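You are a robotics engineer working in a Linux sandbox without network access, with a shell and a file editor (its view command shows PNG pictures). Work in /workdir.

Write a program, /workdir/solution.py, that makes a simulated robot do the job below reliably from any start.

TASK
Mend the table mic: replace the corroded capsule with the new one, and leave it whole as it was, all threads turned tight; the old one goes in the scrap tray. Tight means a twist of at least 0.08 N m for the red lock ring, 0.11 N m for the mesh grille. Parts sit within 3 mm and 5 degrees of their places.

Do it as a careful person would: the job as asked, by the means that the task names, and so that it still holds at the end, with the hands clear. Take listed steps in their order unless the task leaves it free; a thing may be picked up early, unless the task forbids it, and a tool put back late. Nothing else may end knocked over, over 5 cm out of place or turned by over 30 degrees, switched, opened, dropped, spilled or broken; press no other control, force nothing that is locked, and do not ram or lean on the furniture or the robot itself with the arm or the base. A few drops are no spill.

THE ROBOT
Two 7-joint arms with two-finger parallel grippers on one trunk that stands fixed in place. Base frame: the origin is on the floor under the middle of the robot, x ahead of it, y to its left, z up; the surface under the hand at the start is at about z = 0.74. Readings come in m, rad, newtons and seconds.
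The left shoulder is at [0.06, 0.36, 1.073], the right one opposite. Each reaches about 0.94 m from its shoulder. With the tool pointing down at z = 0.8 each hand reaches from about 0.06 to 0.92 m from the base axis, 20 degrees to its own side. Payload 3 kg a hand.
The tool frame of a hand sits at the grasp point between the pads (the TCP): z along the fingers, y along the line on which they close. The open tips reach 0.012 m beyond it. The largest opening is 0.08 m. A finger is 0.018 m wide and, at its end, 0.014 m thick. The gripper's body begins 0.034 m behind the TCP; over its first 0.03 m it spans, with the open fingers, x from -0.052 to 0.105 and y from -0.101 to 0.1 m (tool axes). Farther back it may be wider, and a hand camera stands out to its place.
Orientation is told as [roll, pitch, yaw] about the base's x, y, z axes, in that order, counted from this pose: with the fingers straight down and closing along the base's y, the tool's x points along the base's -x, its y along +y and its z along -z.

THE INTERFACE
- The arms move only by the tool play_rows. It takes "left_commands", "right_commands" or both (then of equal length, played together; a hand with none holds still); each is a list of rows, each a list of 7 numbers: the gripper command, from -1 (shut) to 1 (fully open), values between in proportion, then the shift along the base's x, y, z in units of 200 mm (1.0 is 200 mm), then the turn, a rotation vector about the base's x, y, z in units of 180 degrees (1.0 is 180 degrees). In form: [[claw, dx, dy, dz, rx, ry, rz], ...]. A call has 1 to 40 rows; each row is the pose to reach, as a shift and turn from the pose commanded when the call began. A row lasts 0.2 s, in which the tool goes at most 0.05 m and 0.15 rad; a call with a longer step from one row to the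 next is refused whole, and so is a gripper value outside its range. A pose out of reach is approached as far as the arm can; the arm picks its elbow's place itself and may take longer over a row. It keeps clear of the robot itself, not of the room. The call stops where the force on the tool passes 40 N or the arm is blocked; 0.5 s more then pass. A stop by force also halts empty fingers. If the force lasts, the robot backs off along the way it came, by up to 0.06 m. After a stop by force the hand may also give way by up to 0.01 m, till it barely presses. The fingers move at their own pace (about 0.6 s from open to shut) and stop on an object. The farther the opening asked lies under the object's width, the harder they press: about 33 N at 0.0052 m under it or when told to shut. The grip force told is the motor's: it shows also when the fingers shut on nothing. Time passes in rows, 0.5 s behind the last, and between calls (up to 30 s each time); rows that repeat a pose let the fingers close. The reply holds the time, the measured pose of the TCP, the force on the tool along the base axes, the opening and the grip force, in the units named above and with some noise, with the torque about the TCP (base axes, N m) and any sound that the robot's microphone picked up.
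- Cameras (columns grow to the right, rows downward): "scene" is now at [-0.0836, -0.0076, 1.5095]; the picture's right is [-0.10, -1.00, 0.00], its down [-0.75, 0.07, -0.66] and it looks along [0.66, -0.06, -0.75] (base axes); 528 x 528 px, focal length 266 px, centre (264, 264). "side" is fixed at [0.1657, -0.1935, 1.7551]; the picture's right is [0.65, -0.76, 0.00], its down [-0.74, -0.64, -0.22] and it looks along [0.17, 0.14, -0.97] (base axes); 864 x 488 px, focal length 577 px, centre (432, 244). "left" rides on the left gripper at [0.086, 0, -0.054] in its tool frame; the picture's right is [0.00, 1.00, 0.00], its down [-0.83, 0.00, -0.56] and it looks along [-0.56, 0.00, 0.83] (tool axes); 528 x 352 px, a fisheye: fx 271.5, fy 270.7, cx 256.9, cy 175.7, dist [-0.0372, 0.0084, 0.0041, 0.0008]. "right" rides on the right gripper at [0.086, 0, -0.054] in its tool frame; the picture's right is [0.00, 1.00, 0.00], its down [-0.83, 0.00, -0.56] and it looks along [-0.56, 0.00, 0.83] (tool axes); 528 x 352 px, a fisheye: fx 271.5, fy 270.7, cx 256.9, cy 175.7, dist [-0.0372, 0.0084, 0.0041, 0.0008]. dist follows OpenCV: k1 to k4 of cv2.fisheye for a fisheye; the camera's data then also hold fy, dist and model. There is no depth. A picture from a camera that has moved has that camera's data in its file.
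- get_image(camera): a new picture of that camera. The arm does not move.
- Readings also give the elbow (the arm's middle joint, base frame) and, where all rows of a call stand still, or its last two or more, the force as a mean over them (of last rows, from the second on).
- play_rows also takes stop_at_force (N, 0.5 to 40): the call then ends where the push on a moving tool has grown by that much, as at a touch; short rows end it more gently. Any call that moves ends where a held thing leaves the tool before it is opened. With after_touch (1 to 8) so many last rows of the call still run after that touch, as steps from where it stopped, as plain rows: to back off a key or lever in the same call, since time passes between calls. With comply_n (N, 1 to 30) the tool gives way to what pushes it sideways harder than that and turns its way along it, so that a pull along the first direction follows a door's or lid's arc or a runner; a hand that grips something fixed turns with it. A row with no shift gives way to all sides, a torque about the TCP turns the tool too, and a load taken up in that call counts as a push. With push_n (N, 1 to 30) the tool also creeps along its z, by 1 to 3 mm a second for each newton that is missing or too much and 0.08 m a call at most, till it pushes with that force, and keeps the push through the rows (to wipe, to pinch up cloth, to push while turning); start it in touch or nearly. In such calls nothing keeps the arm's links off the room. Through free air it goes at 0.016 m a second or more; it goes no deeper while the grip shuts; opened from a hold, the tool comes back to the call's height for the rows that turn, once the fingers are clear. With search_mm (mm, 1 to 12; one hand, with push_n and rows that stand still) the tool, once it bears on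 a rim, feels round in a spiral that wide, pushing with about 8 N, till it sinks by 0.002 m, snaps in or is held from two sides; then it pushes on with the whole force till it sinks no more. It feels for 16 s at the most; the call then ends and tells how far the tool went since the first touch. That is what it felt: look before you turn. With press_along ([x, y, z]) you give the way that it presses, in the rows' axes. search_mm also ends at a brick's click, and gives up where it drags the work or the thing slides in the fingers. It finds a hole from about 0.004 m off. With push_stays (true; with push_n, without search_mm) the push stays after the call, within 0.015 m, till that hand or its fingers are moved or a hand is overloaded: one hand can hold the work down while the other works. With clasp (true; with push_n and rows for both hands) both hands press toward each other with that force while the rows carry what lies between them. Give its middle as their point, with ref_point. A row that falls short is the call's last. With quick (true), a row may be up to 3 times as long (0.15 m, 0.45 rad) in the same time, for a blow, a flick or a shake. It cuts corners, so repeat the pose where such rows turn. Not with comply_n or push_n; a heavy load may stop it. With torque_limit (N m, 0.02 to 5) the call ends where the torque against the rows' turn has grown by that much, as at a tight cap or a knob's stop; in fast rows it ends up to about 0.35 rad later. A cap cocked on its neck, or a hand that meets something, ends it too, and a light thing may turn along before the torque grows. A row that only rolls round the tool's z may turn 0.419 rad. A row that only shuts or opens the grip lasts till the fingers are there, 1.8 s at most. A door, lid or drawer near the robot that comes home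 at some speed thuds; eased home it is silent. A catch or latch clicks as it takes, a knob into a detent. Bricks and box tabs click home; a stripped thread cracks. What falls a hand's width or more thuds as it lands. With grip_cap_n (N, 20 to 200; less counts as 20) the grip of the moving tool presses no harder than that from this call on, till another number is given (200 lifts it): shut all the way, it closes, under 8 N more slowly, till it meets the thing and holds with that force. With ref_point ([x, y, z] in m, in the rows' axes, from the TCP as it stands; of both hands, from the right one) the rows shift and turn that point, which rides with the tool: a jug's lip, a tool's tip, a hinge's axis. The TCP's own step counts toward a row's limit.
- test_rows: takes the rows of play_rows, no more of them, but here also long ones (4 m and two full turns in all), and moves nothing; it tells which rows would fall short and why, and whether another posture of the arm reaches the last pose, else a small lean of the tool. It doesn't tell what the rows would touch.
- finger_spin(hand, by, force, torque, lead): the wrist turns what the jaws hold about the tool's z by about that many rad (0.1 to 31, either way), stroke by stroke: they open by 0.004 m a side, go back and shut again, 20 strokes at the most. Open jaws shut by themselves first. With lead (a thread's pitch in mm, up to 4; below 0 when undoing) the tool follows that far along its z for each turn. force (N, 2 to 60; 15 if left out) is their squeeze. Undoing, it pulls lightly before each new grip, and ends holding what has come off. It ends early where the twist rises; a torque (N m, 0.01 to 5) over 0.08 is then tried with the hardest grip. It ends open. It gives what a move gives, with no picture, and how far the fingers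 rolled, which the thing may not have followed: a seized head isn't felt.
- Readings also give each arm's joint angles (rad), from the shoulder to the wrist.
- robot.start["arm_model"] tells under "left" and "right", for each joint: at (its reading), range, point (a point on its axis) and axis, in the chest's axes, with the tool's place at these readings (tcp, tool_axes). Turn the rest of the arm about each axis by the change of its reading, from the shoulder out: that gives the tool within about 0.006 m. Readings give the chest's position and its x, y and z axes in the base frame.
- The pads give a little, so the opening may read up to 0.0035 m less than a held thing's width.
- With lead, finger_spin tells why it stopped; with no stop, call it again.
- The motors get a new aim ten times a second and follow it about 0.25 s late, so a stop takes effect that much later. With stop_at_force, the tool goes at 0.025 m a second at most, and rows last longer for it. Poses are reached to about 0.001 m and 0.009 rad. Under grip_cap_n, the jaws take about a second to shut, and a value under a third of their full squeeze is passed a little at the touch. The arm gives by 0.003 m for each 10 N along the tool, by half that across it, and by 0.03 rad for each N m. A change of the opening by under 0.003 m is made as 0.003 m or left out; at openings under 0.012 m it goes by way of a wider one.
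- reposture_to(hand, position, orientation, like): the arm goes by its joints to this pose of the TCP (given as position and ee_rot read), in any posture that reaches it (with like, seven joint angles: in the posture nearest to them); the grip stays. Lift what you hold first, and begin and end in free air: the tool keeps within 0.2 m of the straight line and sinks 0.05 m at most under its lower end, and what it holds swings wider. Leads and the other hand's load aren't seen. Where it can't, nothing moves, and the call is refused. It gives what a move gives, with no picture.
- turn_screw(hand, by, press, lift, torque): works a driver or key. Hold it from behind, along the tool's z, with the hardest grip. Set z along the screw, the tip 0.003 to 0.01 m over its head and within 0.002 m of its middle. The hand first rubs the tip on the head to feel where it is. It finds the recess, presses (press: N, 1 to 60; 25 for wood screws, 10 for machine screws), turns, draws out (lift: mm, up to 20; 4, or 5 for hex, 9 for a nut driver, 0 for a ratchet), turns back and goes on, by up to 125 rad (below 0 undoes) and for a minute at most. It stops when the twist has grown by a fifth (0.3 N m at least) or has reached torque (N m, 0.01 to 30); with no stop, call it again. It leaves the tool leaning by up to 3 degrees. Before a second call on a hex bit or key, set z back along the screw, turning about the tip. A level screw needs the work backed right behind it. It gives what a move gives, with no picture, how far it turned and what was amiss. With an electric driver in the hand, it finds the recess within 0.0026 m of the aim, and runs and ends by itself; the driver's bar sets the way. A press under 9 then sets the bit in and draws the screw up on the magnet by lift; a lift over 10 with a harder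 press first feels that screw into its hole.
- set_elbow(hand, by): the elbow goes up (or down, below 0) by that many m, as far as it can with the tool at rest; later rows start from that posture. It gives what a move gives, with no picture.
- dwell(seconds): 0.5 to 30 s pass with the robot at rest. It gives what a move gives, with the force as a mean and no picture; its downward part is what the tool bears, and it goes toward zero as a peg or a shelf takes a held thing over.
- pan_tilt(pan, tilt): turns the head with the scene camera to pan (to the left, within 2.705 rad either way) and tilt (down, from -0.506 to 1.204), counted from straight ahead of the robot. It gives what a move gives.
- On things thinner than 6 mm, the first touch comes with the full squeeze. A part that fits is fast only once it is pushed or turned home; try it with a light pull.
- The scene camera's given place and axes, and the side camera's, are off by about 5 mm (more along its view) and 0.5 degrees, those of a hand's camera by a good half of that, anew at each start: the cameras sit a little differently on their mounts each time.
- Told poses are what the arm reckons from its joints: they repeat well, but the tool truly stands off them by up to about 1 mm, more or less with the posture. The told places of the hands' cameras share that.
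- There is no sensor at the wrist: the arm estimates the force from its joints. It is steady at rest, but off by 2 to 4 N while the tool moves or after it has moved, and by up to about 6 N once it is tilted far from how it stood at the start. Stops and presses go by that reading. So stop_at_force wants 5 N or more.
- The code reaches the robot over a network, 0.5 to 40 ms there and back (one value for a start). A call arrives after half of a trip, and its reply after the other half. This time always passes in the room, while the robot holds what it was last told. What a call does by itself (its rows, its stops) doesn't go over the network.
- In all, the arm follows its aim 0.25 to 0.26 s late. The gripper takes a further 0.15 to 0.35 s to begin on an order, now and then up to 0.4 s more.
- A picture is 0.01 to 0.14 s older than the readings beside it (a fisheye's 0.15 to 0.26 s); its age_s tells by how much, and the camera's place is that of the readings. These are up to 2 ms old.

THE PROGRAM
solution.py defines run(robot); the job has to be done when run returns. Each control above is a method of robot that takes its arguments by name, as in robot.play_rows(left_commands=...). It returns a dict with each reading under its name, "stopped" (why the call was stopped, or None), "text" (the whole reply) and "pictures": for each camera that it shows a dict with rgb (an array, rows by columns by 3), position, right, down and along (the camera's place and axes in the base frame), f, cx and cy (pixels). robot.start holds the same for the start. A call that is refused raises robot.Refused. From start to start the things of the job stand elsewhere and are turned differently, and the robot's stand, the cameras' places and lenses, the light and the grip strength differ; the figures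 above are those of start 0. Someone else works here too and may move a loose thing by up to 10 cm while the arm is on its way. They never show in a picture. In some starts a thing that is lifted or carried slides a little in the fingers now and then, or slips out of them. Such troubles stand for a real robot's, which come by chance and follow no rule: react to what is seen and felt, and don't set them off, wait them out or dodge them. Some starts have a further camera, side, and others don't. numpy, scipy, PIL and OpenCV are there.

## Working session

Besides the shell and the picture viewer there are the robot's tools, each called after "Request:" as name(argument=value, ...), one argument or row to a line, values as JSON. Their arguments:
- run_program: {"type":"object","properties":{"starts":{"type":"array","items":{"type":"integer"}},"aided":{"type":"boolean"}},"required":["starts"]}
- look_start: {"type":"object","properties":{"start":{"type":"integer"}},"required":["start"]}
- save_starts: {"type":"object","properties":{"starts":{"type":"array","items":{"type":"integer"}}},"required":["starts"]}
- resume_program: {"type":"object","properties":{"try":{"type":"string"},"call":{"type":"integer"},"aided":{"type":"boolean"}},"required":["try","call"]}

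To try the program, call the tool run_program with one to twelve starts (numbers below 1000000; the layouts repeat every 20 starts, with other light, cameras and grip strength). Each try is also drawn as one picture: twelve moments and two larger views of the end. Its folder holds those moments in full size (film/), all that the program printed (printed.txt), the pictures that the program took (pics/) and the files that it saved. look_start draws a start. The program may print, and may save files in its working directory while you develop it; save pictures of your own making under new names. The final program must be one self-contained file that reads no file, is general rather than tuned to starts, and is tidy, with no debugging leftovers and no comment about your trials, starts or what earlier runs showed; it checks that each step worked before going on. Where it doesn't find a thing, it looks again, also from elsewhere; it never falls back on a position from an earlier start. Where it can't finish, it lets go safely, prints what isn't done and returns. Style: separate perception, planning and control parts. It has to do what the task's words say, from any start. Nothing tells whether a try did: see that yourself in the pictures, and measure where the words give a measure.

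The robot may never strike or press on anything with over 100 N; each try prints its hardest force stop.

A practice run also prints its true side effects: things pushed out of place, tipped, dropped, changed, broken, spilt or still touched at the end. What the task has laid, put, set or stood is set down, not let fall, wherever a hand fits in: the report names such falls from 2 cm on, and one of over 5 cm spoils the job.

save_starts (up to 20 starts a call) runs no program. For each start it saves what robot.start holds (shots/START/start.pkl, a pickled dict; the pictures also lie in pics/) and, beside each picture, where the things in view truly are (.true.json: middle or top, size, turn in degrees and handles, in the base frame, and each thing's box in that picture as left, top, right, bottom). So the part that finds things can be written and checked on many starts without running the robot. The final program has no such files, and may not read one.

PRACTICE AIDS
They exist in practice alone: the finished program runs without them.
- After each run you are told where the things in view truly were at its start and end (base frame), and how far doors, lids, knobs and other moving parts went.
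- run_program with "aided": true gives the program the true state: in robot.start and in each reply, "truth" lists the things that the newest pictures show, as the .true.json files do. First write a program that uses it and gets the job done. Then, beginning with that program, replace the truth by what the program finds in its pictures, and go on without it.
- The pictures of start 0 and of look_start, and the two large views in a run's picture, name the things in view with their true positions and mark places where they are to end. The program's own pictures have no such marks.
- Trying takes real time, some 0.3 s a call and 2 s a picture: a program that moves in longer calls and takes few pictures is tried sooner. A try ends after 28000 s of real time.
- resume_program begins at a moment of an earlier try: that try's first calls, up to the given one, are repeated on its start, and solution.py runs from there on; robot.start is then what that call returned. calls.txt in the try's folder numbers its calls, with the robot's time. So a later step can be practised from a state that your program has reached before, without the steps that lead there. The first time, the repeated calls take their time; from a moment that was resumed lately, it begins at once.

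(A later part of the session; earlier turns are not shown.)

```bash
cd /workdir && cat src/e_job.py
```

```text
# ======================================================================================
# The job
# ======================================================================================

class Job:
    """Does the next step that the state of the bench calls for, until none is left."""

    TABLE_HEIGHT = 0.74
    MOST_SETBACKS = 14
    TIGHT = 0.19  # N m: what the threads need, and the doubt of the reading

    def __init__(self, robot):
        self.robot, self.sounds = robot, []
        self.left, self.right = self.arms = [Arm(robot, side, self.sounds) for side in ("left", "right")]
        self.bench = self.planner = None
        self.calibrated, self.fastened, self.checked = [], set(), False

    # ---- The order of things

    def run(self):
        upset = False
        for _ in range(self.MOST_SETBACKS):
            try:
                if upset:
                    self.clear_hands()
                while (step := self.next_step()):
                    NOTE("=====", step[0].__name__, [getattr(a, "side", a) for a in step[1:]])
                    step[0](*step[1:])
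                print("The mic is mended.")
                return
            except (Setback, self.robot.Refused) as setback:
                print(f"Setback: {setback}")
                NOTE("!!!!!", setback)
                upset = True
        self.give_up()

    def next_step(self):
        bench = self.bench
        if bench is None:
            return (self.find_bench,)
        for arm in (self.right, self.left):
            if arm not in self.calibrated:
                return self.calibrate, arm
        for name in PARTS:
            if name not in bench.mounted and name not in bench.loose:
                return self.search, name
        if "old capsule" in bench.mounted:
            return self.take_off, bench.mounted[-1]
        if not bench.is_in_tray("old capsule"):
            return (self.scrap,)
        if bench.mounted and not {"ring", "foam"} <= set(bench.mounted) | self.fastened and not self.is_clicked():
            return (self.press_capsule,)
        if bench.mounted and bench.mounted[-1] in THREADED and bench.mounted[-1] not in self.fastened:
            return self.tighten, bench.mounted[-1]
        if len(bench.mounted) < len(ASSEMBLY):
            return self.put_on, ASSEMBLY[len(bench.mounted)]
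        return None if self.checked else (self.check,)

    def is_clicked(self):
        return "ring" in self.fastened or self.sounds[-1:] == ["snap"]

    def clear_hands(self):
        """Lets go safely, and takes the hands out of the way."""
        for arm in sorted(self.arms, key=lambda arm: arm.held is not None) if self.bench else ():
            if arm.held:
                arm.go(self.planner.from_above(arm.aim, arm.held)[0], step=0.01)
                self.set_down(arm, self.planner.free_spots(arm.held.name))
            else:
                arm.set_opening(max(arm.opening, arm.read("width") + LEEWAY))
            self.send_home(arm)

    def give_up(self):
        for _ in range(3):
            try:
                self.clear_hands()
                break
            except (Setback, self.robot.Refused) as setback:
                print(f"Setback: {setback}")
        mounted, undone = self.bench.mounted if self.bench else ["old capsule"], []
        if not (self.bench and self.bench.is_in_tray("old capsule")):
            undone.append("the old capsule is not in the tray")
        for name in ASSEMBLY:
            if name not in mounted or "old capsule" in mounted:
                undone.append(f"the {name} has not been fitted")
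            elif name in THREADED and name not in self.fastened:
                undone.append(f"the {name} is not tight")
        print("Not done: " + "; ".join(undone or ["the last check"]) + ".")

    # ---- Moving and looking

    def other(self, arm):
        return self.right if arm is self.left else self.left

    def begin(self, plans, alone=True):
        """Takes an arm to the first pose of the best plan that is within reach; returns that plan."""
        for plan in itertools.islice(plans, 10):
            arm = plan.arm
            if alone:
                self.send_home(self.other(arm))
            for route in self.planner.routes(arm, plan.poses[0]):
                if arm.reaches(route + plan.poses[1:]):
                    arm.go(*route, rest=2)
                    if plan.opening is not None:
                        arm.set_opening(plan.opening)
                    return plan
        raise NoWay("no pose for the next step is within reach")

    def send_home(self, arm):
        if not arm.aim.is_near(arm.home, 0.02, 0.1):
            self.begin([Plan(arm, [arm.home], Hand.WIDEST)], alone=False)

    def view(self, arm, in_the_way=()):
        return View(arm.picture(), [arm.hand, self.other(arm).hand, *in_the_way], arm.camera_error)

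    def look(self, arm):
        """Takes a picture and notes where the mic and the loose things in it are now."""
        bench, view = self.bench, self.view(arm, [arm.load] if arm.held else [])
        for name, body in bench.loose.items():
            if view.shows(body.middle[None], bench.bodies(but=name)).all() and view.pixel_size(body.middle) < 1.5 * MM:
                bench.loose[name] = find_thing(view, bench, name) or body
        return view

    def survey(self, arm):
        """Looks over the board for the mic, the tray and what lies about."""
        bench = self.bench
        for shift, yaw in itertools.product((0, 0.12, -0.12), (0, -arm.sign * 1.2)):
            self.begin(self.planner.looks([arm], bench.board.centre + [0, shift, 0], 0.4, yaw, 30 * DEG))
            view = self.view(arm)
            if not shift and not yaw:
                bench.board = find_board(view, bench.board.centre[2]) or bench.board
            bench.tray = find_tray(view, bench) or bench.tray
            mic = find_mic(view, bench)
            if mic is not None:
                bench.mic = mic
                for name in ["new capsule", "nest"]:
                    if name not in bench.mounted and (body := find_thing(view, bench, name)):
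                        bench.loose[name] = body
                if bench.tray:
                    return
        raise Setback("the mic or the tray is not to be seen")

    def find_mic(self, arm):
        """Places the mic from where the hand stands; returns the view, or None if it has moved away."""
        view = self.look(arm)
        mic = find_mic(view, self.bench)
        if mic is None:
            self.survey(arm)
            return None
        moved, self.bench.mic = apart(mic, self.bench.mic), mic
        return view if moved < 10 * MM else None

    def stand_over_mic(self, arm, yaw):
        """Places the mic from straight above; returns the view."""
        for _ in range(3):
            self.begin([Plan(arm, [Pose(self.bench.hover_place() + UP * 35 * MM, yaw)], Hand.WIDEST)])
            view = self.find_mic(arm)
            if view:
                return view
        raise Setback("the mic is not to be seen from above")

    def height_on_mic(self, name):
        """Looks at the mic from the side; returns how far over its seat a part sits, or None."""
        for yaw in (0, -2.2):
            self.begin(self.planner.looks([self.left], self.bench.hover_place() - UP * 0.035, 0.17, yaw, -20 * DEG))
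            view = self.find_mic(self.left)
            rise = height_on_mic(view, self.bench, name) if view else None
            if rise is not None:
                return rise
        return None

    # ---- Steps that find things

    def find_bench(self):
        height = self.TABLE_HEIGHT + Bench.BOARD_THICKNESS
        board = find_board(View(self.robot.start["pictures"]["scene"]), height)
        if board is None:
            for arm in self.arms:
                arm.go(arm.home.at_height(max(arm.home.position[2], arm.aim.position[2])), arm.home)
        for pan, tilt in itertools.product((0, -0.5, 0.5), (0.9, 1.15)):
            if board is None:
                self.robot.pan_tilt(pan=pan, tilt=tilt)
                board = find_board(View(self.robot.get_image(camera="scene")["pictures"]["scene"]), height)
        if board is None:
            raise Setback("the board is not to be seen")
        self.bench = Bench(board)
        self.planner = Planner(self.bench, self.arms)

    def calibrate(self, arm):
        """Learns from views of the mic how this arm's camera and readings are off."""
        bench, views, mics = self.bench, [], []
        self.survey(arm)
        first, last = arm.yaw_range(bench.mic, 55 * DEG)[::-arm.sign]
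        for share, pitch in ((0.25, 25), (0, 0), (0.5, 0), (1, 0), (1, -25)):
            yaw = first + share * (last - first)
            if pitch:
                self.begin(self.planner.looks([arm], bench.mic + UP * 0.1, 0.205, yaw, pitch * DEG))
            else:
                self.begin([Plan(arm, [Pose(bench.hover_place() + UP * 40 * MM, yaw)], Hand.WIDEST)])
            view = self.view(arm)
            mic = find_mic(view, bench)
            if mic is not None:
                views.append(view)
                mics.append(mic)
                bench.mic = mic
        result = calibrate(views, mics, bench) if len(views) >= 4 else None
        if result is None:
            raise Setback(f"the {arm.side} camera's views of the mic do not agree")
        arm.camera_error, bench.mic = result
        if self.calibrated:
            error = bench.mic - self.mic_at_first
            arm.correct_position(error if np.linalg.norm(error) < 4 * MM else UP * error[2])
            bench.mic = bench.mic - arm.position_error
        self.mic_at_first, bench.board.centre[2] = bench.mic, bench.mic[2]
        self.calibrated.append(arm)

    def search(self, name):
        """Looks for a part on the mic, then on and round the board."""
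        bench = self.bench
        if bench.takes(name) and self.height_on_mic(name) is not None:
            bench.mounted.append(name)
            return
        places = [bench.board.centre, *sorted(bench.board.grid(0.22, 0.02), key=lambda place: apart(place, bench.mic))]
        for yaw, place in itertools.product((0, 1.6, -1.6), places):
            arms = sorted(self.arms, key=lambda arm: apart(arm.aim.position, place))[:1]
            try:
                plan = self.begin(self.planner.looks(arms, place, 0.36, yaw, 20 * DEG))
            except NoWay:
                continue
            if body := find_thing(self.look(plan.arm), bench, name):
                bench.loose[name] = body
                return
        raise Setback(f"the {name} is not to be found")

    def check(self):
        """Looks once more at the tray and the mic, and takes the hands away."""
        self.begin(self.planner.looks([self.left], self.bench.tray.centre, 0.25, 0, 10 * DEG))
        self.bench.tray = find_tray(self.look(self.left), self.bench) or self.bench.tray
        rise = self.height_on_mic("grille")
        if rise is None or rise > 1.5 * MM:
            self.fastened.discard("grille")
            raise Setback("the grille does not look home")
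        self.clear_hands()
        self.checked = True

    # ---- Steps that carry things

    def pick(self, name, grasps):
        """Picks up a loose part by one of grasps(body); returns the arm."""
        bench, seen_from = self.bench, None
        for _ in range(5):
            plan = self.begin(grasps(bench.loose[name]))
            arm = plan.arm
            if seen_from and arm.aim.is_near(seen_from, 15 * MM, 15 * DEG):
                break
            seen_from, body = arm.aim, find_thing(self.look(arm), bench, name)
            if body is None:
                del bench.loose[name]
                raise Setback(f"the {name} is no longer where it was")
            bench.loose[name] = body
        else:
            raise Setback(f"the {name} does not look the same twice")
        pose = plan.poses[-1]
        if arm.touch(pose) and not arm.aim.is_near(pose, 2 * MM, 1):
            raise Setback(f"the fingers met something on their way to the {name}")
        held, width = gripped(bench.loose[name], arm.pose)
        if abs(arm.set_opening(0) - width) > 3.5 * MM:
            arm.set_opening(plan.opening)
            raise Setback(f"the fingers did not close on the {name}")
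        arm.hold(held)
        del bench.loose[name]
        arm.go(arm.aim.shifted(UP * 15 * MM), self.planner.from_above(pose, held)[0], step=0.02)
        return arm

    def set_down(self, arm, spots, suits=lambda body: True):
        bench = self.bench
        self.begin(self.planner.settings_down(arm, spots, suits))
        self.look(arm)
        pose = self.begin(self.planner.settings_down(arm, spots, suits)).poses[-1]
        arm.go(pose.shifted(UP * 18 * MM), step=0.02)
        if not arm.touch(pose.shifted(-UP * 12 * MM), step=2 * MM):
            raise Setback(f"the {arm.held.name} did not meet the ground")
        body = arm.load
        bench.loose[body.name] = body.moved(UP * (bench.ground(body.middle) - body.lowest))
        arm.set_opening(arm.held_width + LEEWAY)
        arm.go(backed_off(arm.aim), step=0.015, rest=2)
        self.look(arm)

    def scrap(self):
        if not self.left.held:
            arm = self.pick("old capsule", lambda body: self.planner.grasps_to_carry(self.arms, body))
            if arm is self.right:
                self.set_down(arm, self.planner.free_spots("old capsule"))
                return
        self.set_down(self.left, [(0, self.bench.tray.centre)])

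    def fetch(self, name):
        """Picks up a part so that it can be mounted, if need be after moving it to a better place."""
        arms = self.arms[::-1] if name == "new capsule" else self.arms
        for _ in range(3):
            try:
                return self.pick(name, lambda body: self.planner.grasps_to_mount(arms, body))
            except NoWay:
                arm = self.pick(name, lambda body: self.planner.grasps_to_carry(arms, body))
                self.set_down(arm, self.planner.free_spots(name), lambda body: self.planner.lies_well(arms, body))
        raise Setback(f"the {name} cannot be gripped the right way")

    # ---- Steps on the mic

    def grip_on_mic(self, name, yaw):
        """Shuts the left hand on the top part of the mic; returns how far over its seat that sits."""
        arm, part = self.left, PARTS[name]
        rise = height_on_mic(self.stand_over_mic(arm, yaw), self.bench, name)
        if rise is None:
            self.bench.mounted.pop()
            raise Setback(f"the {name} is not to be seen on the mic")
        rise = 0.0 if rise < 1.2 * MM else rise
        pose = grip_pose(self.bench.seated(name, rise), yaw)
        arm.set_opening(part.width + LEEWAY)
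        arm.settle(backed_off(pose, 35 * MM))
        if arm.touch(pose) and not arm.aim.is_near(pose, 2 * MM, 1):
            raise Setback(f"the fingers met something on their way to the {name}")
        arm.settle(pose)
        self.make_sure_of_grip(name, arm.set_opening(0))
        return rise

    @staticmethod
    def make_sure_of_grip(name, width):
        if abs(width - PARTS[name].width) > 3.5 * MM:
            raise Setback(f"the fingers did not close on the {name}")

    def take_off(self, name):
        arm, bench = self.left, self.bench
        low, high = arm.yaw_range(bench.mic, 25 * DEG)
        rise = self.grip_on_mic(name, low if name in THREADED else 0.0)
        seat = grip_pose(bench.seated(name), low)
        turns, wanted = rise / THREAD_PITCH * 0, THREAD_TURNS + 0.4 if name in THREADED else 0
        while True:
            while turns < wanted:
                if turns:
                    self.make_sure_of_grip(name, arm.regrip(arm.aim.yawed(low), PARTS[name].width + LEEWAY))
                turns += (high - low) / TURN
                pose = seat.yawed(high).shifted(UP * min(turns, THREAD_TURNS) * THREAD_PITCH)
                if arm.twist(pose, 0.3):
                    raise Setback(f"the {name} does not turn")
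            gripping, part = arm.aim, bench.seated(name, max(rise, min(turns, THREAD_TURNS) * THREAD_PITCH))
            held = part.in_tool(arm.pose)
            arm.go(gripping.shifted(UP * 8 * MM), step=2 * MM, rest=2)
            if not mic_is_lifted(self.view(arm), bench, 8 * MM, held.in_base(arm.pose)):
                break
            arm.go(gripping, step=2 * MM)
            if name not in THREADED or turns > 2 * THREAD_TURNS:
                raise Setback(f"the {name} does not come off")
            wanted = turns + 0.5
        bench.mounted.pop()
        self.fastened.discard(name)
        arm.hold(held)
        arm.go(self.planner.from_above(arm.aim, held)[0], step=0.01)
        if name == "old capsule":
            self.scrap()
        else:
            self.set_down(arm, self.planner.free_spots(name))

    def put_on(self, name):
        bench, part = self.bench, PARTS[name]
        arm = self.fetch(name)
        for _ in range(3):
            plan = self.begin(self.planner.mountings(arm, arm.held, arm.held_width))
            if self.find_mic(arm):
                break
        watcher, yaw = self.other(arm), plan.poses[0].yaw
        self.begin(self.planner.watchings(watcher, plan), alone=False)
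        for _ in range(3):
            self.align(arm, watcher, yaw)
            if self.lower(arm, yaw):
                break
        else:
            raise Setback(f"the {name} does not go onto the mic")
        arm.set_opening(part.width + LEEWAY)
        bench.mounted.append(name)
        if name == "new capsule":
            self.sounds.clear()
        arm.go(backed_off(arm.aim), step=0.01)
        self.send_home(watcher)

    def align(self, arm, watcher, yaw):
        """Brings the held part squarely over the mic, by the pictures of both hands."""
        bench = self.bench
        for _ in range(4):
            arm.settle(carrying(arm.held, bench.hover_place(), yaw))
            result = measure_mating([self.view(arm), self.view(watcher)], bench, arm.pose, arm.load)
            if result is None:
                raise Setback(f"the {arm.held.name} is not to be seen in the hand")
            bench.mic, part = result
            arm.held = part.in_tool(arm.pose)
            if arm.pose.is_near(carrying(arm.held, bench.hover_place(), yaw), 2 * MM, 2 * DEG):
                return

    def lower(self, arm, yaw):
        """Feels the held part down onto its seat; returns whether it got there."""
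        name = arm.held.name
        part, home = PARTS[name], carrying(arm.held, self.bench.seated(name).base, yaw)
        entry = home.shifted(UP * (part.entry - part.seat + 2 * MM))
        arm.settle(carrying(arm.held, self.bench.hover_place(), yaw))
        if arm.touch(entry):
            return False
        for aside in np.array([(0, 0, 0), (1, 0, 0), (-1, 0, 0), (0, 1, 0), (0, -1, 0)]) * 0.7 * MM:
            arm.settle(entry.shifted(aside))
            met = arm.touch(home.shifted(aside - UP * 4 * MM), step=1.5 * MM)
            rise = arm.pose.position[2] - home.position[2]
            NOTE("lowered", met, rise * 1000)
            if met and rise < part.play + 2 * MM:
                return True
            arm.go(arm.aim.at_height(entry.position[2]), step=4 * MM)
        return False

    def press_capsule(self):
        """Pushes the new capsule home with the shut fingertips."""
        arm = self.left
        self.stand_over_mic(arm, 0.0)
        capsule = self.bench.seated("new capsule")
        top = Pose(capsule.point(capsule.shape.height + Hand.TIP), 0.0)
        arm.set_opening(0)
        arm.go(top.shifted(UP * 12 * MM), step=0.01)
        self.sounds.clear()
        for force in (25, 31):
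            if arm.touch(top.shifted(-UP * 5 * MM), step=2 * MM) and not self.is_clicked():
                arm.feel(top.shifted(-UP * 14 * MM), force, 1 * MM)
        arm.go(top.shifted(UP * 30 * MM), step=5 * MM)
        if not self.is_clicked():
            raise Setback("the new capsule does not click home")

    def tighten(self, name):
        """Screws a part down: briskly while its thread is sure to be free, then slowly till it is tight."""
        arm, opening = self.left, PARTS[name].width + LEEWAY
        low, high = arm.yaw_range(self.bench.mic, 25 * DEG)
        rise = self.grip_on_mic(name, high)
        seat, turns = grip_pose(self.bench.seated(name), high), 0.0
        brisk = min(rise / THREAD_PITCH, THREAD_TURNS) - 0.9
        while turns < THREAD_TURNS + 2.5:
            if arm.aim.yaw < low + 10 * DEG:
                self.make_sure_of_grip(name, arm.regrip(arm.aim.yawed(high).at_height(arm.pose.position[2]), opening))
            start, fast = arm.aim.yaw, turns < brisk - 0.05
            yaw = max(low, start - (brisk - turns) * TURN) if fast else low
            height = max(min(rise, PARTS[name].play) - (turns + (start - yaw) / TURN) * THREAD_PITCH, 0) - 0.7 * MM
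            stopped = arm.twist(seat.yawed(yaw).shifted(UP * height), 0.3 if fast else 0.08, torque_limit=0.25)
            turns += (start - arm.aim.yaw) / TURN
            NOTE("turns", turns, fast, stopped)
            if stopped:
                twist = arm.torque()
                arm.set_opening(opening)
                twist -= arm.torque()
                NOTE("twist", twist)
                if twist > self.TIGHT:
                    break
                self.make_sure_of_grip(name, arm.set_opening(0))
        else:
            raise Setback(f"the {name} does not come tight")
        arm.go(backed_off(arm.aim), step=0.015)
        rise = self.height_on_mic(name)
        if rise is None or rise > 1.2 * MM:
            raise Setback(f"the {name} is tight but not home")
        self.fastened.add(name)


def run(robot):
    Job(robot).run()
```

```bash
cd /workdir && cat src/c_percept.py src/c_qfind.py
```

```text
# ======================================================================================
# Perception
# ======================================================================================

def ramp(x, low, high):
    return np.clip((x - low) / (high - low), 0, 1)


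def sample(image, pixels):
    """Bilinear look-up of an image at an array of pixels."""
    grid = pixels.reshape(-1, pixels.shape[-2], 2).astype(np.float32)
    values = cv2.remap(image, grid, None, cv2.INTER_LINEAR, borderMode=cv2.BORDER_REPLICATE)
    return values.reshape(pixels.shape[:-1] + image.shape[2:])


class Photo:
    """What is read from a picture's pixels alone: how well they match each colour, and edges."""

    def __init__(self, rgb):
        rgb = rgb.astype(np.float32)
        height, width = rgb.shape[:2]
        self.size = np.array([width, height])
        rgb *= 90 / max(np.median(rgb[height // 8:-height // 3, width // 5:-width // 5]), 10)
        white = np.median(rgb[-height // 25:, width // 4:-width // 4], axis=(0, 1)) + 10
        rgb *= np.clip(white.mean() / white, 0.8, 1.25)
        self.image = cv2.GaussianBlur(rgb, (0, 0), 0.7)
        soft = cv2.GaussianBlur(rgb, (0, 0), 1.1)
        dx, dy = cv2.Sobel(soft, -1, 1, 0) / 8, cv2.Sobel(soft, -1, 0, 1) / 8
        self.tensor = np.dstack([(dx * dx).sum(2), (dx * dy).sum(2), (dy * dy).sum(2)])
        r, g, b = np.moveaxis(soft, 2, 0)
        warm, red, light = (r - b) / (r + b + 12), (r - g) / (r + g + 12), (r + g + b) / 3
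        plain = ramp(warm, -0.19, -0.11) * ramp(warm, 0.2, 0.1)
        yellow = ramp(red, 0.3, 0.2)
        self.colours = {
            "blue": ramp(warm, -0.09, -0.17),
            "gold": ramp(warm, 0.22, 0.42) * yellow * ramp(light, 25, 40),
            "wood": ramp(warm, 0.05, 0.15) * ramp(warm, 0.5, 0.38) * yellow * ramp(light, 55, 80),
            "olive": ramp(warm, -0.02, 0.08) * yellow * ramp(light, 110, 75),
            "red": ramp(red, 0.08, 0.2) * ramp(g - b, 0.5 * (r - g), 0.3 * (r - g) - 1e-3),
            "dark": ramp(warm, -0.22, -0.12) * ramp(warm, 0.3, 0.18) * ramp(light, 100, 65),
            "grey": plain * ramp(light, 35, 55),
        }

    def edge_strength(self, pixels, normals):
        """0 to 1: how clearly an edge runs across the normal at each pixel."""
        xx, xy, yy = np.moveaxis(sample(self.tensor, pixels), -1, 0)
        across = np.maximum(xx * normals[..., 0] ** 2 + 2 * xy * normals[..., 0] * normals[..., 1]
                            + yy * normals[..., 1] ** 2, 0)
        return np.sqrt(across) / (np.sqrt(across) + 6) * (across / (xx + yy + 1e-3)) ** 2

    def nearest_edges(self, pixels, normals, reach):
        """For each pixel, the offset along its normal of the best edge within reach, and a weight."""
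        step = 0.25
        offsets = np.arange(-reach - 1, reach + 1.01, step)
        line = pixels[:, None] + normals[:, None] * offsets[:, None]
        along = (normals[:, ::-1] * [-1, 1])[:, None]
        profile = sum(sample(self.image, line + k * along) for k in (-1.3, 0, 1.3)) / 3
        slope = np.linalg.norm(profile[:, 4:] - profile[:, :-4], axis=2)
        offsets, inner = offsets[3:-3], slope[:, 1:-1]
        merit = inner * (inner >= slope[:, 2:]) * (inner >= slope[:, :-2]) * np.exp(-0.5 * (offsets / reach) ** 2)
        rows, best = np.arange(len(pixels)), merit.argmax(1)
        level_ = 0.75 * inner[rows, best][:, None]
        crest = np.maximum(inner - level_, 0) * (np.abs(offsets - offsets[best][:, None]) <= 1)
        found = (crest * offsets).sum(1) / (crest.sum(1) + 1e-9)
        return found, ramp(inner[rows, best], 2, 12) * (merit[rows, best] > 0)


class View:
    """A picture with its camera's place, and the hands that may stand in the way."""

    def __init__(self, picture, hands=(), error=np.zeros(6), photo=None):
        self.picture, self.hands, self.error = picture, hands, error
        self.photo = photo or Photo(picture["rgb"])
        told = Rotation.from_matrix(np.array([picture[k] for k in ("right", "down", "along")]).T).as_matrix()
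        self.eye = picture["position"] + told @ error[:3]
        self.axes = told @ rotation(error[3:])
        self.focal = np.array([picture["f"], picture.get("fy", picture["f"])])
        self.centre = np.array([picture["cx"], picture["cy"]])
        self.height_doubt = 0.5 * MM if error.any() else 5 * MM

    def corrected(self, by):
        return View(self.picture, self.hands, self.error + by, self.photo)

    def _image_radius(self, angle):
        if self.picture.get("model") != "fisheye":
            return np.tan(np.minimum(angle, 1.5))
        return angle * np.polyval([*self.picture["dist"][::-1], 1], angle ** 2)

    def project(self, points):
        local = (points - self.eye) @ self.axes
        off_axis = np.hypot(local[..., 0], local[..., 1]) + 1e-12
        scale = self._image_radius(np.arctan2(off_axis, local[..., 2])) / off_axis
        return self.centre + self.focal * local[..., :2] * scale[..., None]

    def on_plane(self, pixels, z):
        """Where the rays of pixels meet the level plane at height z."""
        flat = (pixels - self.centre) / self.focal
        angles = np.linspace(0, 1.45, 400)
        angle = np.interp(np.linalg.norm(flat, axis=-1, keepdims=True), self._image_radius(angles), angles)
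        rays = np.concatenate([unit(flat) * np.sin(angle), np.cos(angle)], -1) @ self.axes.T
        return self.eye + rays * (z - self.eye[2]) / np.minimum(rays[..., 2:], -1e-3)

    def pixel_size(self, point):
        return np.linalg.norm(point - self.eye) / self.focal[0]

    def shows(self, points, bodies=()):
        pixels = self.project(points)
        seen = ((pixels > 4) & (pixels < self.photo.size - 5)).all(-1)
        for blocker in (*self.hands, *bodies):
            seen[seen] = ~blocker.hides(points[seen], self.eye)
        return seen

    def outline(self, body, bodies, spacing=3.0):
        """The visible outline of a body: its points, and its normals in the picture."""
        points, tangents = body.outline(self.eye, spacing * self.pixel_size(body.middle))
        seen = self.shows(points, bodies)
        points, tangents = points[seen], tangents[seen]
        along = unit(self.project(points + 1e-5 * tangents) - self.project(points))
        return points, along[:, ::-1] * [1, -1]

    def likeness(self, bodies, shifts, others=()):
        """How well the bodies, moved together by each of the shifts, explain edges and colours."""
        edges, colours = [], []
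        for body in bodies:
            points, normals = self.outline(body, [*bodies, *others], 4.0)
            if len(points):
                edges.append(self.photo.edge_strength(self.project(points + shifts[:, None]), normals))
            points, names = body.skin(self.eye, max(5 * self.pixel_size(body.middle), body.shape.radius / 5))
            seen = self.shows(points, [*bodies, *others])
            for name in set(names[seen]):
                pixels = self.project(points[seen & (names == name)] + shifts[:, None])
                colours.append(sample(self.photo.colours[name], pixels))
        if not colours or sum(e.shape[1] for e in edges) < 12:
            return np.zeros(len(shifts))
        return np.hstack(edges).mean(1) * (0.25 + 0.75 * np.hstack(colours).mean(1))


def fit(scene, sigma, reaches=(3, 2, 1.5, 1.5)):
    """Adjusts parameters, 0 +- sigma at first, till the outlines of a scene lie on its pictures' edges.

    scene(x) lists (view, bodies to fit, other bodies in the way).
    Returns x and the share of the outlines that found an edge.
    """
    sigma = np.asarray(sigma, float)
    x = np.zeros(len(sigma))
    for reach in reaches:
        marks, weights = [], []
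        for i, (view, bodies, others) in enumerate(scene(x)):
            for j, body in enumerate(bodies):
                points, normals = view.outline(body, [*bodies, *others])
                if len(points):
                    pixels = view.project(points)
                    offsets, weight = view.photo.nearest_edges(pixels, normals, reach)
                    marks.append((i, j, body.axis, points - body.base, normals, (pixels * normals).sum(1) + offsets))
                    weights.append(weight)
        if not marks:
            return x, 0.0

        def misfit(x):
            moved, gaps = scene(x), []
            for i, j, axis, points, normals, edge in marks:
                view, body = moved[i][0], moved[i][1][j]
                pixels = view.project(body.base + points @ swing(axis, body.axis).T)
                gaps.append((pixels * normals).sum(1) - edge)
            return np.concatenate(gaps)

        gaps, weights = misfit(x), np.concatenate(weights)
        slopes = np.stack([(misfit(x + d) - gaps) / 1e-6 for d in 1e-6 * np.eye(len(x))], 1)
        change = np.zeros(len(x))
        for _ in range(6):
            trust = weights / (1 + ((gaps + slopes @ change) / (0.35 * reach)) ** 2) ** 2
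            change = -np.linalg.solve(slopes.T @ (slopes * trust[:, None]) + np.diag(sigma ** -2),
                                      slopes.T @ (trust * gaps) + x / sigma ** 2)
        x = x + change
    return x, np.mean((weights > 0.2) & (np.abs(gaps + slopes @ change) < 0.8))


def square(reach, step):
    """Level shifts on a square grid."""
    ticks = step * np.arange(-round(reach / step), round(reach / step) + 1)
    return np.array([(x, y, 0.0) for x in ticks for y in ticks])


def top_view(view, colour, centre, reach, cell):
    """A colour map laid onto the level plane through centre; returns it and its cells' places."""
    ticks = np.arange(-reach, reach, cell)
    places = centre + np.stack([*np.meshgrid(ticks, ticks), np.zeros((len(ticks),) * 2)], -1)
    pixels = view.project(places)
    inside = ((pixels > 0) & (pixels < view.photo.size - 1)).all(-1)
    return sample(view.photo.colours[colour], pixels) * inside, places


def patches(mask, smallest):
    """The connected patches of a mask, largest first, as masks."""
    _, labels, stats, _ = cv2.connectedComponentsWithStats(mask.astype(np.uint8))
    areas = stats[1:, cv2.CC_STAT_AREA]
    return [labels == i + 1 for i in np.argsort(-areas)[:8] if areas[i] >= smallest]


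def find_slabs(view, colour, centre, reach, cell):
    """The rectangles that coloured patches cover on a level plane, largest first."""
    share, places = top_view(view, colour, centre, reach, cell)
    mask = cv2.morphologyEx((share > 0.5).astype(np.uint8), cv2.MORPH_OPEN, np.ones((3, 3)))
    for patch in patches(mask, (0.04 / cell) ** 2):
        (x, y), size, angle = cv2.minAreaRect(places[patch][:, :2].astype(np.float32))
        heading = angle * DEG + (size[0] > size[1]) * np.pi / 2
        if patch.sum() * cell ** 2 > 0.55 * size[0] * size[1]:
            yield Slab([x, y, centre[2]], (heading + np.pi / 2) % np.pi - np.pi / 2, np.sort(size) / 2)


def find_board(view, height):
    slabs = find_slabs(view, "blue", np.array([0.55, 0.0, height]), 0.75, 3 * MM)
    return next((slab for slab in slabs if 0.12 < slab.half[0] < 0.2 and 0.24 < slab.half[1] < 0.36), None)


def find_tray(view, bench):
    for slab in find_slabs(view, "red", bench.board.centre + UP * bench.TRAY_RIM * 0.7, 0.45, 1.5 * MM):
        surplus = slab.half - bench.TRAY_HALF
        if (surplus > -4 * MM).all() and (surplus < 10 * MM).all() and bench.board.margin(slab.centre) > -0.12:
            return Slab(slab.centre, slab.heading, bench.TRAY_HALF)
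    return None


def find_mic(view, bench, others=()):
    """The middle of the mic's foot, a dark disc on the blue board, or None."""
    cell = 2.5 * MM
    dark, places = top_view(view, "dark", bench.board.centre, 0.42, cell)
    blue, _ = top_view(view, "blue", bench.board.centre, 0.42, cell)
    radius = np.hypot(*np.mgrid[-28:29, -28:29]) * cell
    disc, rim = (radius < 0.053) & (radius > 0.03), (radius > 0.058) & (radius < 0.07)
    merit = cv2.filter2D(dark, -1, disc / disc.sum()) * cv2.filter2D(blue, -1, rim / rim.sum())
    merit *= bench.board.margin(places) > -0.02
    guesses = [places.reshape(-1, 3)[merit.argmax()]] + ([] if bench.mic is None else [bench.mic])
    rated = []
    for guess, rise in itertools.product(guesses, (0,) if view.error.any() else np.arange(-15, 16, 5) * MM):
        guess = view.on_plane(view.project(guess), guess[2] + rise)
        shifts = square(12 * MM, 1.3 * view.pixel_size(guess))
        likeness = view.likeness(bench.stack(guess), shifts, others)
        rated.append((likeness.max(), guess + shifts[likeness.argmax()]))
    likeness, guess = max(rated, key=lambda pair: pair[0])
    x, share = fit(lambda x: [(view, bench.stack(guess + x), others)], [3 * MM, 3 * MM, view.height_doubt])
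    NOTE("mic", likeness, share, x)
    return guess + x if likeness > 0.2 and share > 0.45 else None


def resting_axes(name):
    """The ways in which a thing can rest on a level top."""
    if name not in PARTS:
        return [UP]
    slope = PARTS[name].slope
    lying = [level(heading) * np.cos(slope) + UP * np.sin(slope) for heading in np.arange(0, TURN, 12 * DEG)]
    return [UP] + ([] if name == "grille" else [-UP]) + lying


def coloured_spots(view, bench, name, colour):
    """Pixels in the middle of patches of a colour that no known thing accounts for."""
    mask = cv2.morphologyEx((view.photo.colours[colour] > 0.5).astype(np.uint8), cv2.MORPH_OPEN, np.ones((3, 3)))
    places = view.on_plane(np.stack([columns, rows], 1), bench.board.centre[2])
    keep = bench.board.margin(places) > (0.004 if colour == "grey" else -0.2)
    keep &= bench.before_leaflet(places) > -0.01
    if bench.tray and colour == "red":
        keep &= bench.tray.margin(view.on_plane(np.stack([columns, rows], 1), bench.tray.centre[2])) < -0.008
    keep[keep] = view.shows(places[keep], bench.bodies(but=name))
    mask[rows[~keep], columns[~keep]] = 0
    spots = []
    for patch in patches(mask, 12):
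        spot = np.argwhere(patch).mean(0)[::-1]
        area = patch.sum() * view.pixel_size(view.on_plane(spot, bench.board.centre[2])) ** 2
        size = area / (2 * SHAPES[name].radius * SHAPES[name].height)
        if 0.12 < size < 5:
            spots.append((abs(np.log(size)), spot))
    return [spot for _, spot in sorted(spots, key=lambda pair: pair[0])[:3]]


def refine(view, body, others):
    """Fits a resting thing closely to the picture; returns it with its likeness and the share of edges found."""
    turns = np.zeros((2, 3)) if body.stands else np.array([UP, np.cross(UP, body.axis)])

    def moved(x):
        return body.moved(x[:3], x[3:] @ turns)

    x, share = fit(lambda x: [(view, [moved(x)], others)], [3 * MM, 3 * MM, view.height_doubt / 3, 0.15, 0.01])
    return moved(x), view.likeness([moved(x)], np.zeros((1, 3)), others)[0], share


def find_thing(view, bench, name):
    """A loose thing that rests on the board or the table, or None."""
    colour = PARTS[name].colour if name in PARTS else "wood"
    others = bench.bodies(but=name)
    guesses = [bench.loose[name]] if name in bench.loose else []
    for spot in coloured_spots(view, bench, name, colour):
        place = view.on_plane(spot, bench.board.centre[2] + 0.01)
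        for axis in resting_axes(name):
            body = Body(name, place, axis)
            body = body.moved(UP * (bench.ground(place) - body.lowest))
            points, colours = body.skin(view.eye, body.shape.radius / 4)
            if (colours == colour).any():
                middle = points[colours == colour].mean(0)
                guesses.append(body.moved(view.on_plane(spot, middle[2]) - middle))
    rated = []
    for body in guesses:
        shifts = square(0.45 * body.shape.radius, max(1.3 * view.pixel_size(body.middle), body.shape.radius / 18))
        near = [other for other in others if apart(other.middle, body.middle) < 0.2]
        likeness = view.likeness([body], shifts, near)
        rated.append((likeness.max(), body.moved(shifts[likeness.argmax()])))
    fitted = [refine(view, body, others) for _, body in sorted(rated, key=lambda pair: -pair[0])[:4]]
    if not fitted:
        return None
    body, likeness, share = max(fitted, key=lambda entry: entry[1] * entry[2])
    NOTE(name, likeness, share, [(round(float(l * s), 2), b.axis.round(1).tolist()) for b, l, s in fitted])
    return body if likeness > 0.2 and share > 0.5 else None


def height_on_mic(view, bench, name):
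    """How far over its seat a part sits squarely on the mic, or None if it does not."""
    others = [body for body in bench.stack() if body.name != name]
    rises = np.arange(-2, 45, 0.5) * MM
    rated = [(view.likeness([bench.seated(name, group.mean())], np.outer(group - group.mean(), UP), others), group)
             for group in np.array_split(rises, 8)]
    likeness, rise = max((row.max(), group[row.argmax()]) for row, group in rated)
    x, share = fit(lambda x: [(view, [bench.seated(name, rise).moved(x)], others)], [0.3 * MM, 0.3 * MM, 2 * MM])
    NOTE("on mic", name, likeness, share, (rise + x[2]) * 1000, x * 1000)
    return rise + x[2] if likeness > 0.22 and share > 0.5 else None


def mic_is_lifted(view, bench, lift, held):
    """Whether the mic's foot has come up along with the hand."""
    rises = np.arange(-1 * MM, lift + 2 * MM, 1 * MM)
    shifts = np.vstack([square(1.5 * MM, 0.75 * MM) + UP * rise for rise in rises])
    likeness = view.likeness([Body("mic", bench.mic)], shifts, [held])
    NOTE("lifted", likeness.max(), shifts[likeness.argmax()] * 1000)
    return shifts[likeness.argmax(), 2] > lift / 3


def calibrate(views, mics, bench):
    """From views of the mic, finds how a hand camera sits off its told place, and where the mic is.

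    Returns None if the views do not agree.
    """
    system = np.vstack([np.hstack([np.eye(3), -view.axes]) for view in views])
    first = np.linalg.lstsq(system, np.concatenate(mics), rcond=None)[0]
    mic, error = first[:3], np.r_[first[3:], 0, 0, 0]
    wobble = [0.15 * MM if abs(view.hands[0].pose.angles[1]) < 5 * DEG else 0.4 * MM for view in views]

    def scene(x):
        return [(view.corrected(error + x[:6] + np.r_[own, 0, 0, 0]), bench.stack(mic + x[6:9]), ())
                for view, own in zip(views, x[9:].reshape(-1, 3))]

    x, share = fit(scene, [3 * MM] * 3 + [0.3 * DEG] * 3 + [3 * MM] * 3 + list(np.repeat(wobble, 3)), (3, 2, 2, 1.5, 1.5))
    NOTE("calibration", (error + x[:6]) * 1000, mic + x[6:9], share, np.abs(x[9:]).max() * 1000)
    if share < 0.55 or np.abs(x[9:]).max() > 1.5 * MM or np.abs(system @ first - np.concatenate(mics)).max() > 5 * MM:
        return None
    return error + x[:6], mic + x[6:9]


def find_in_hand(views, pose, body, others):
    """Looks for a held part that may have slid and tipped between the pads; returns it and its likeness."""
    ticks = np.arange(-9, 9.1, 0.9) * MM
    slides = np.array([(x, 0, z) for x in ticks for z in ticks]) @ pose.axes.T
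    rated = []
    for tip in np.arange(-28, 29, 4) * DEG:
        tipped = body.moved(np.zeros(3), pose.axes[:, 1] * tip)
        likeness = 1.0
        for view in views:
            shifts = (slides[:, None] + np.outer([-0.7, 0, 0.7], pose.axes[:, 1]) * MM).reshape(-1, 3)
            likeness = likeness * view.likeness([tipped], shifts, others).reshape(-1, 3).max(1) ** (1 / len(views))
        likeness = likeness * (1 - 4 * np.linalg.norm(slides, axis=1) - 0.1 * abs(tip))
        rated.append((tipped.moved(slides[likeness.argmax()]), likeness.max()))
    return max(rated, key=lambda pair: pair[1])


def measure_mating(views, bench, pose, body):
    """Places a held part and the mic against each other, in the frame of the first view's hand.

    Returns the mic's place and the part, or None.
    """
    views = list(views)
    for i, view in enumerate(views):
        mic = find_mic(view, bench, [body])
        if mic is None:
            return None
        if i == 0:
            bench.mic = mic
        else:
            views[i] = view.corrected(np.r_[(bench.mic - mic) @ view.axes, 0, 0, 0])
    body, likeness = find_in_hand(views, pose, body, bench.stack())

    def placed(x):
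        return bench.mic + x[:3], body.moved(x[3:6], np.r_[x[6:8], 0])

    def scene(x):
        mic, part = placed(x)
        stack, entries = bench.stack(mic), []
        for view, own in zip(views, x[8:].reshape(-1, 9)):
            view = view.corrected(own[:6])
            entries += [(view, stack, [part]), (view, [part.moved(view.axes @ own[6:])], stack)]
        return entries

    aside = [0.05 * MM, 0.2 * MM, 0.8 * MM]
    sigma = [1.5 * MM] * 3 + [2 * MM] * 3 + [3 * DEG] * 2 + [0.01 * MM] * 3 + [0.1 * DEG] * 3 + aside
    sigma += ([1 * MM] * 3 + [0.2 * DEG] * 3 + aside) * (len(views) - 1)
    x, share = fit(scene, sigma, (2.5, 2, 1.5, 1.5))
    NOTE("mating", likeness, share, "mic", x[:3] * 1000, "part", x[3:8] * 1000, "aside", x[8:].reshape(-1, 9)[:, 6:].ravel() * 1000)
    DRAW(scene(x))
    return placed(x) if likeness > 0.15 and share > 0.45 else None
```

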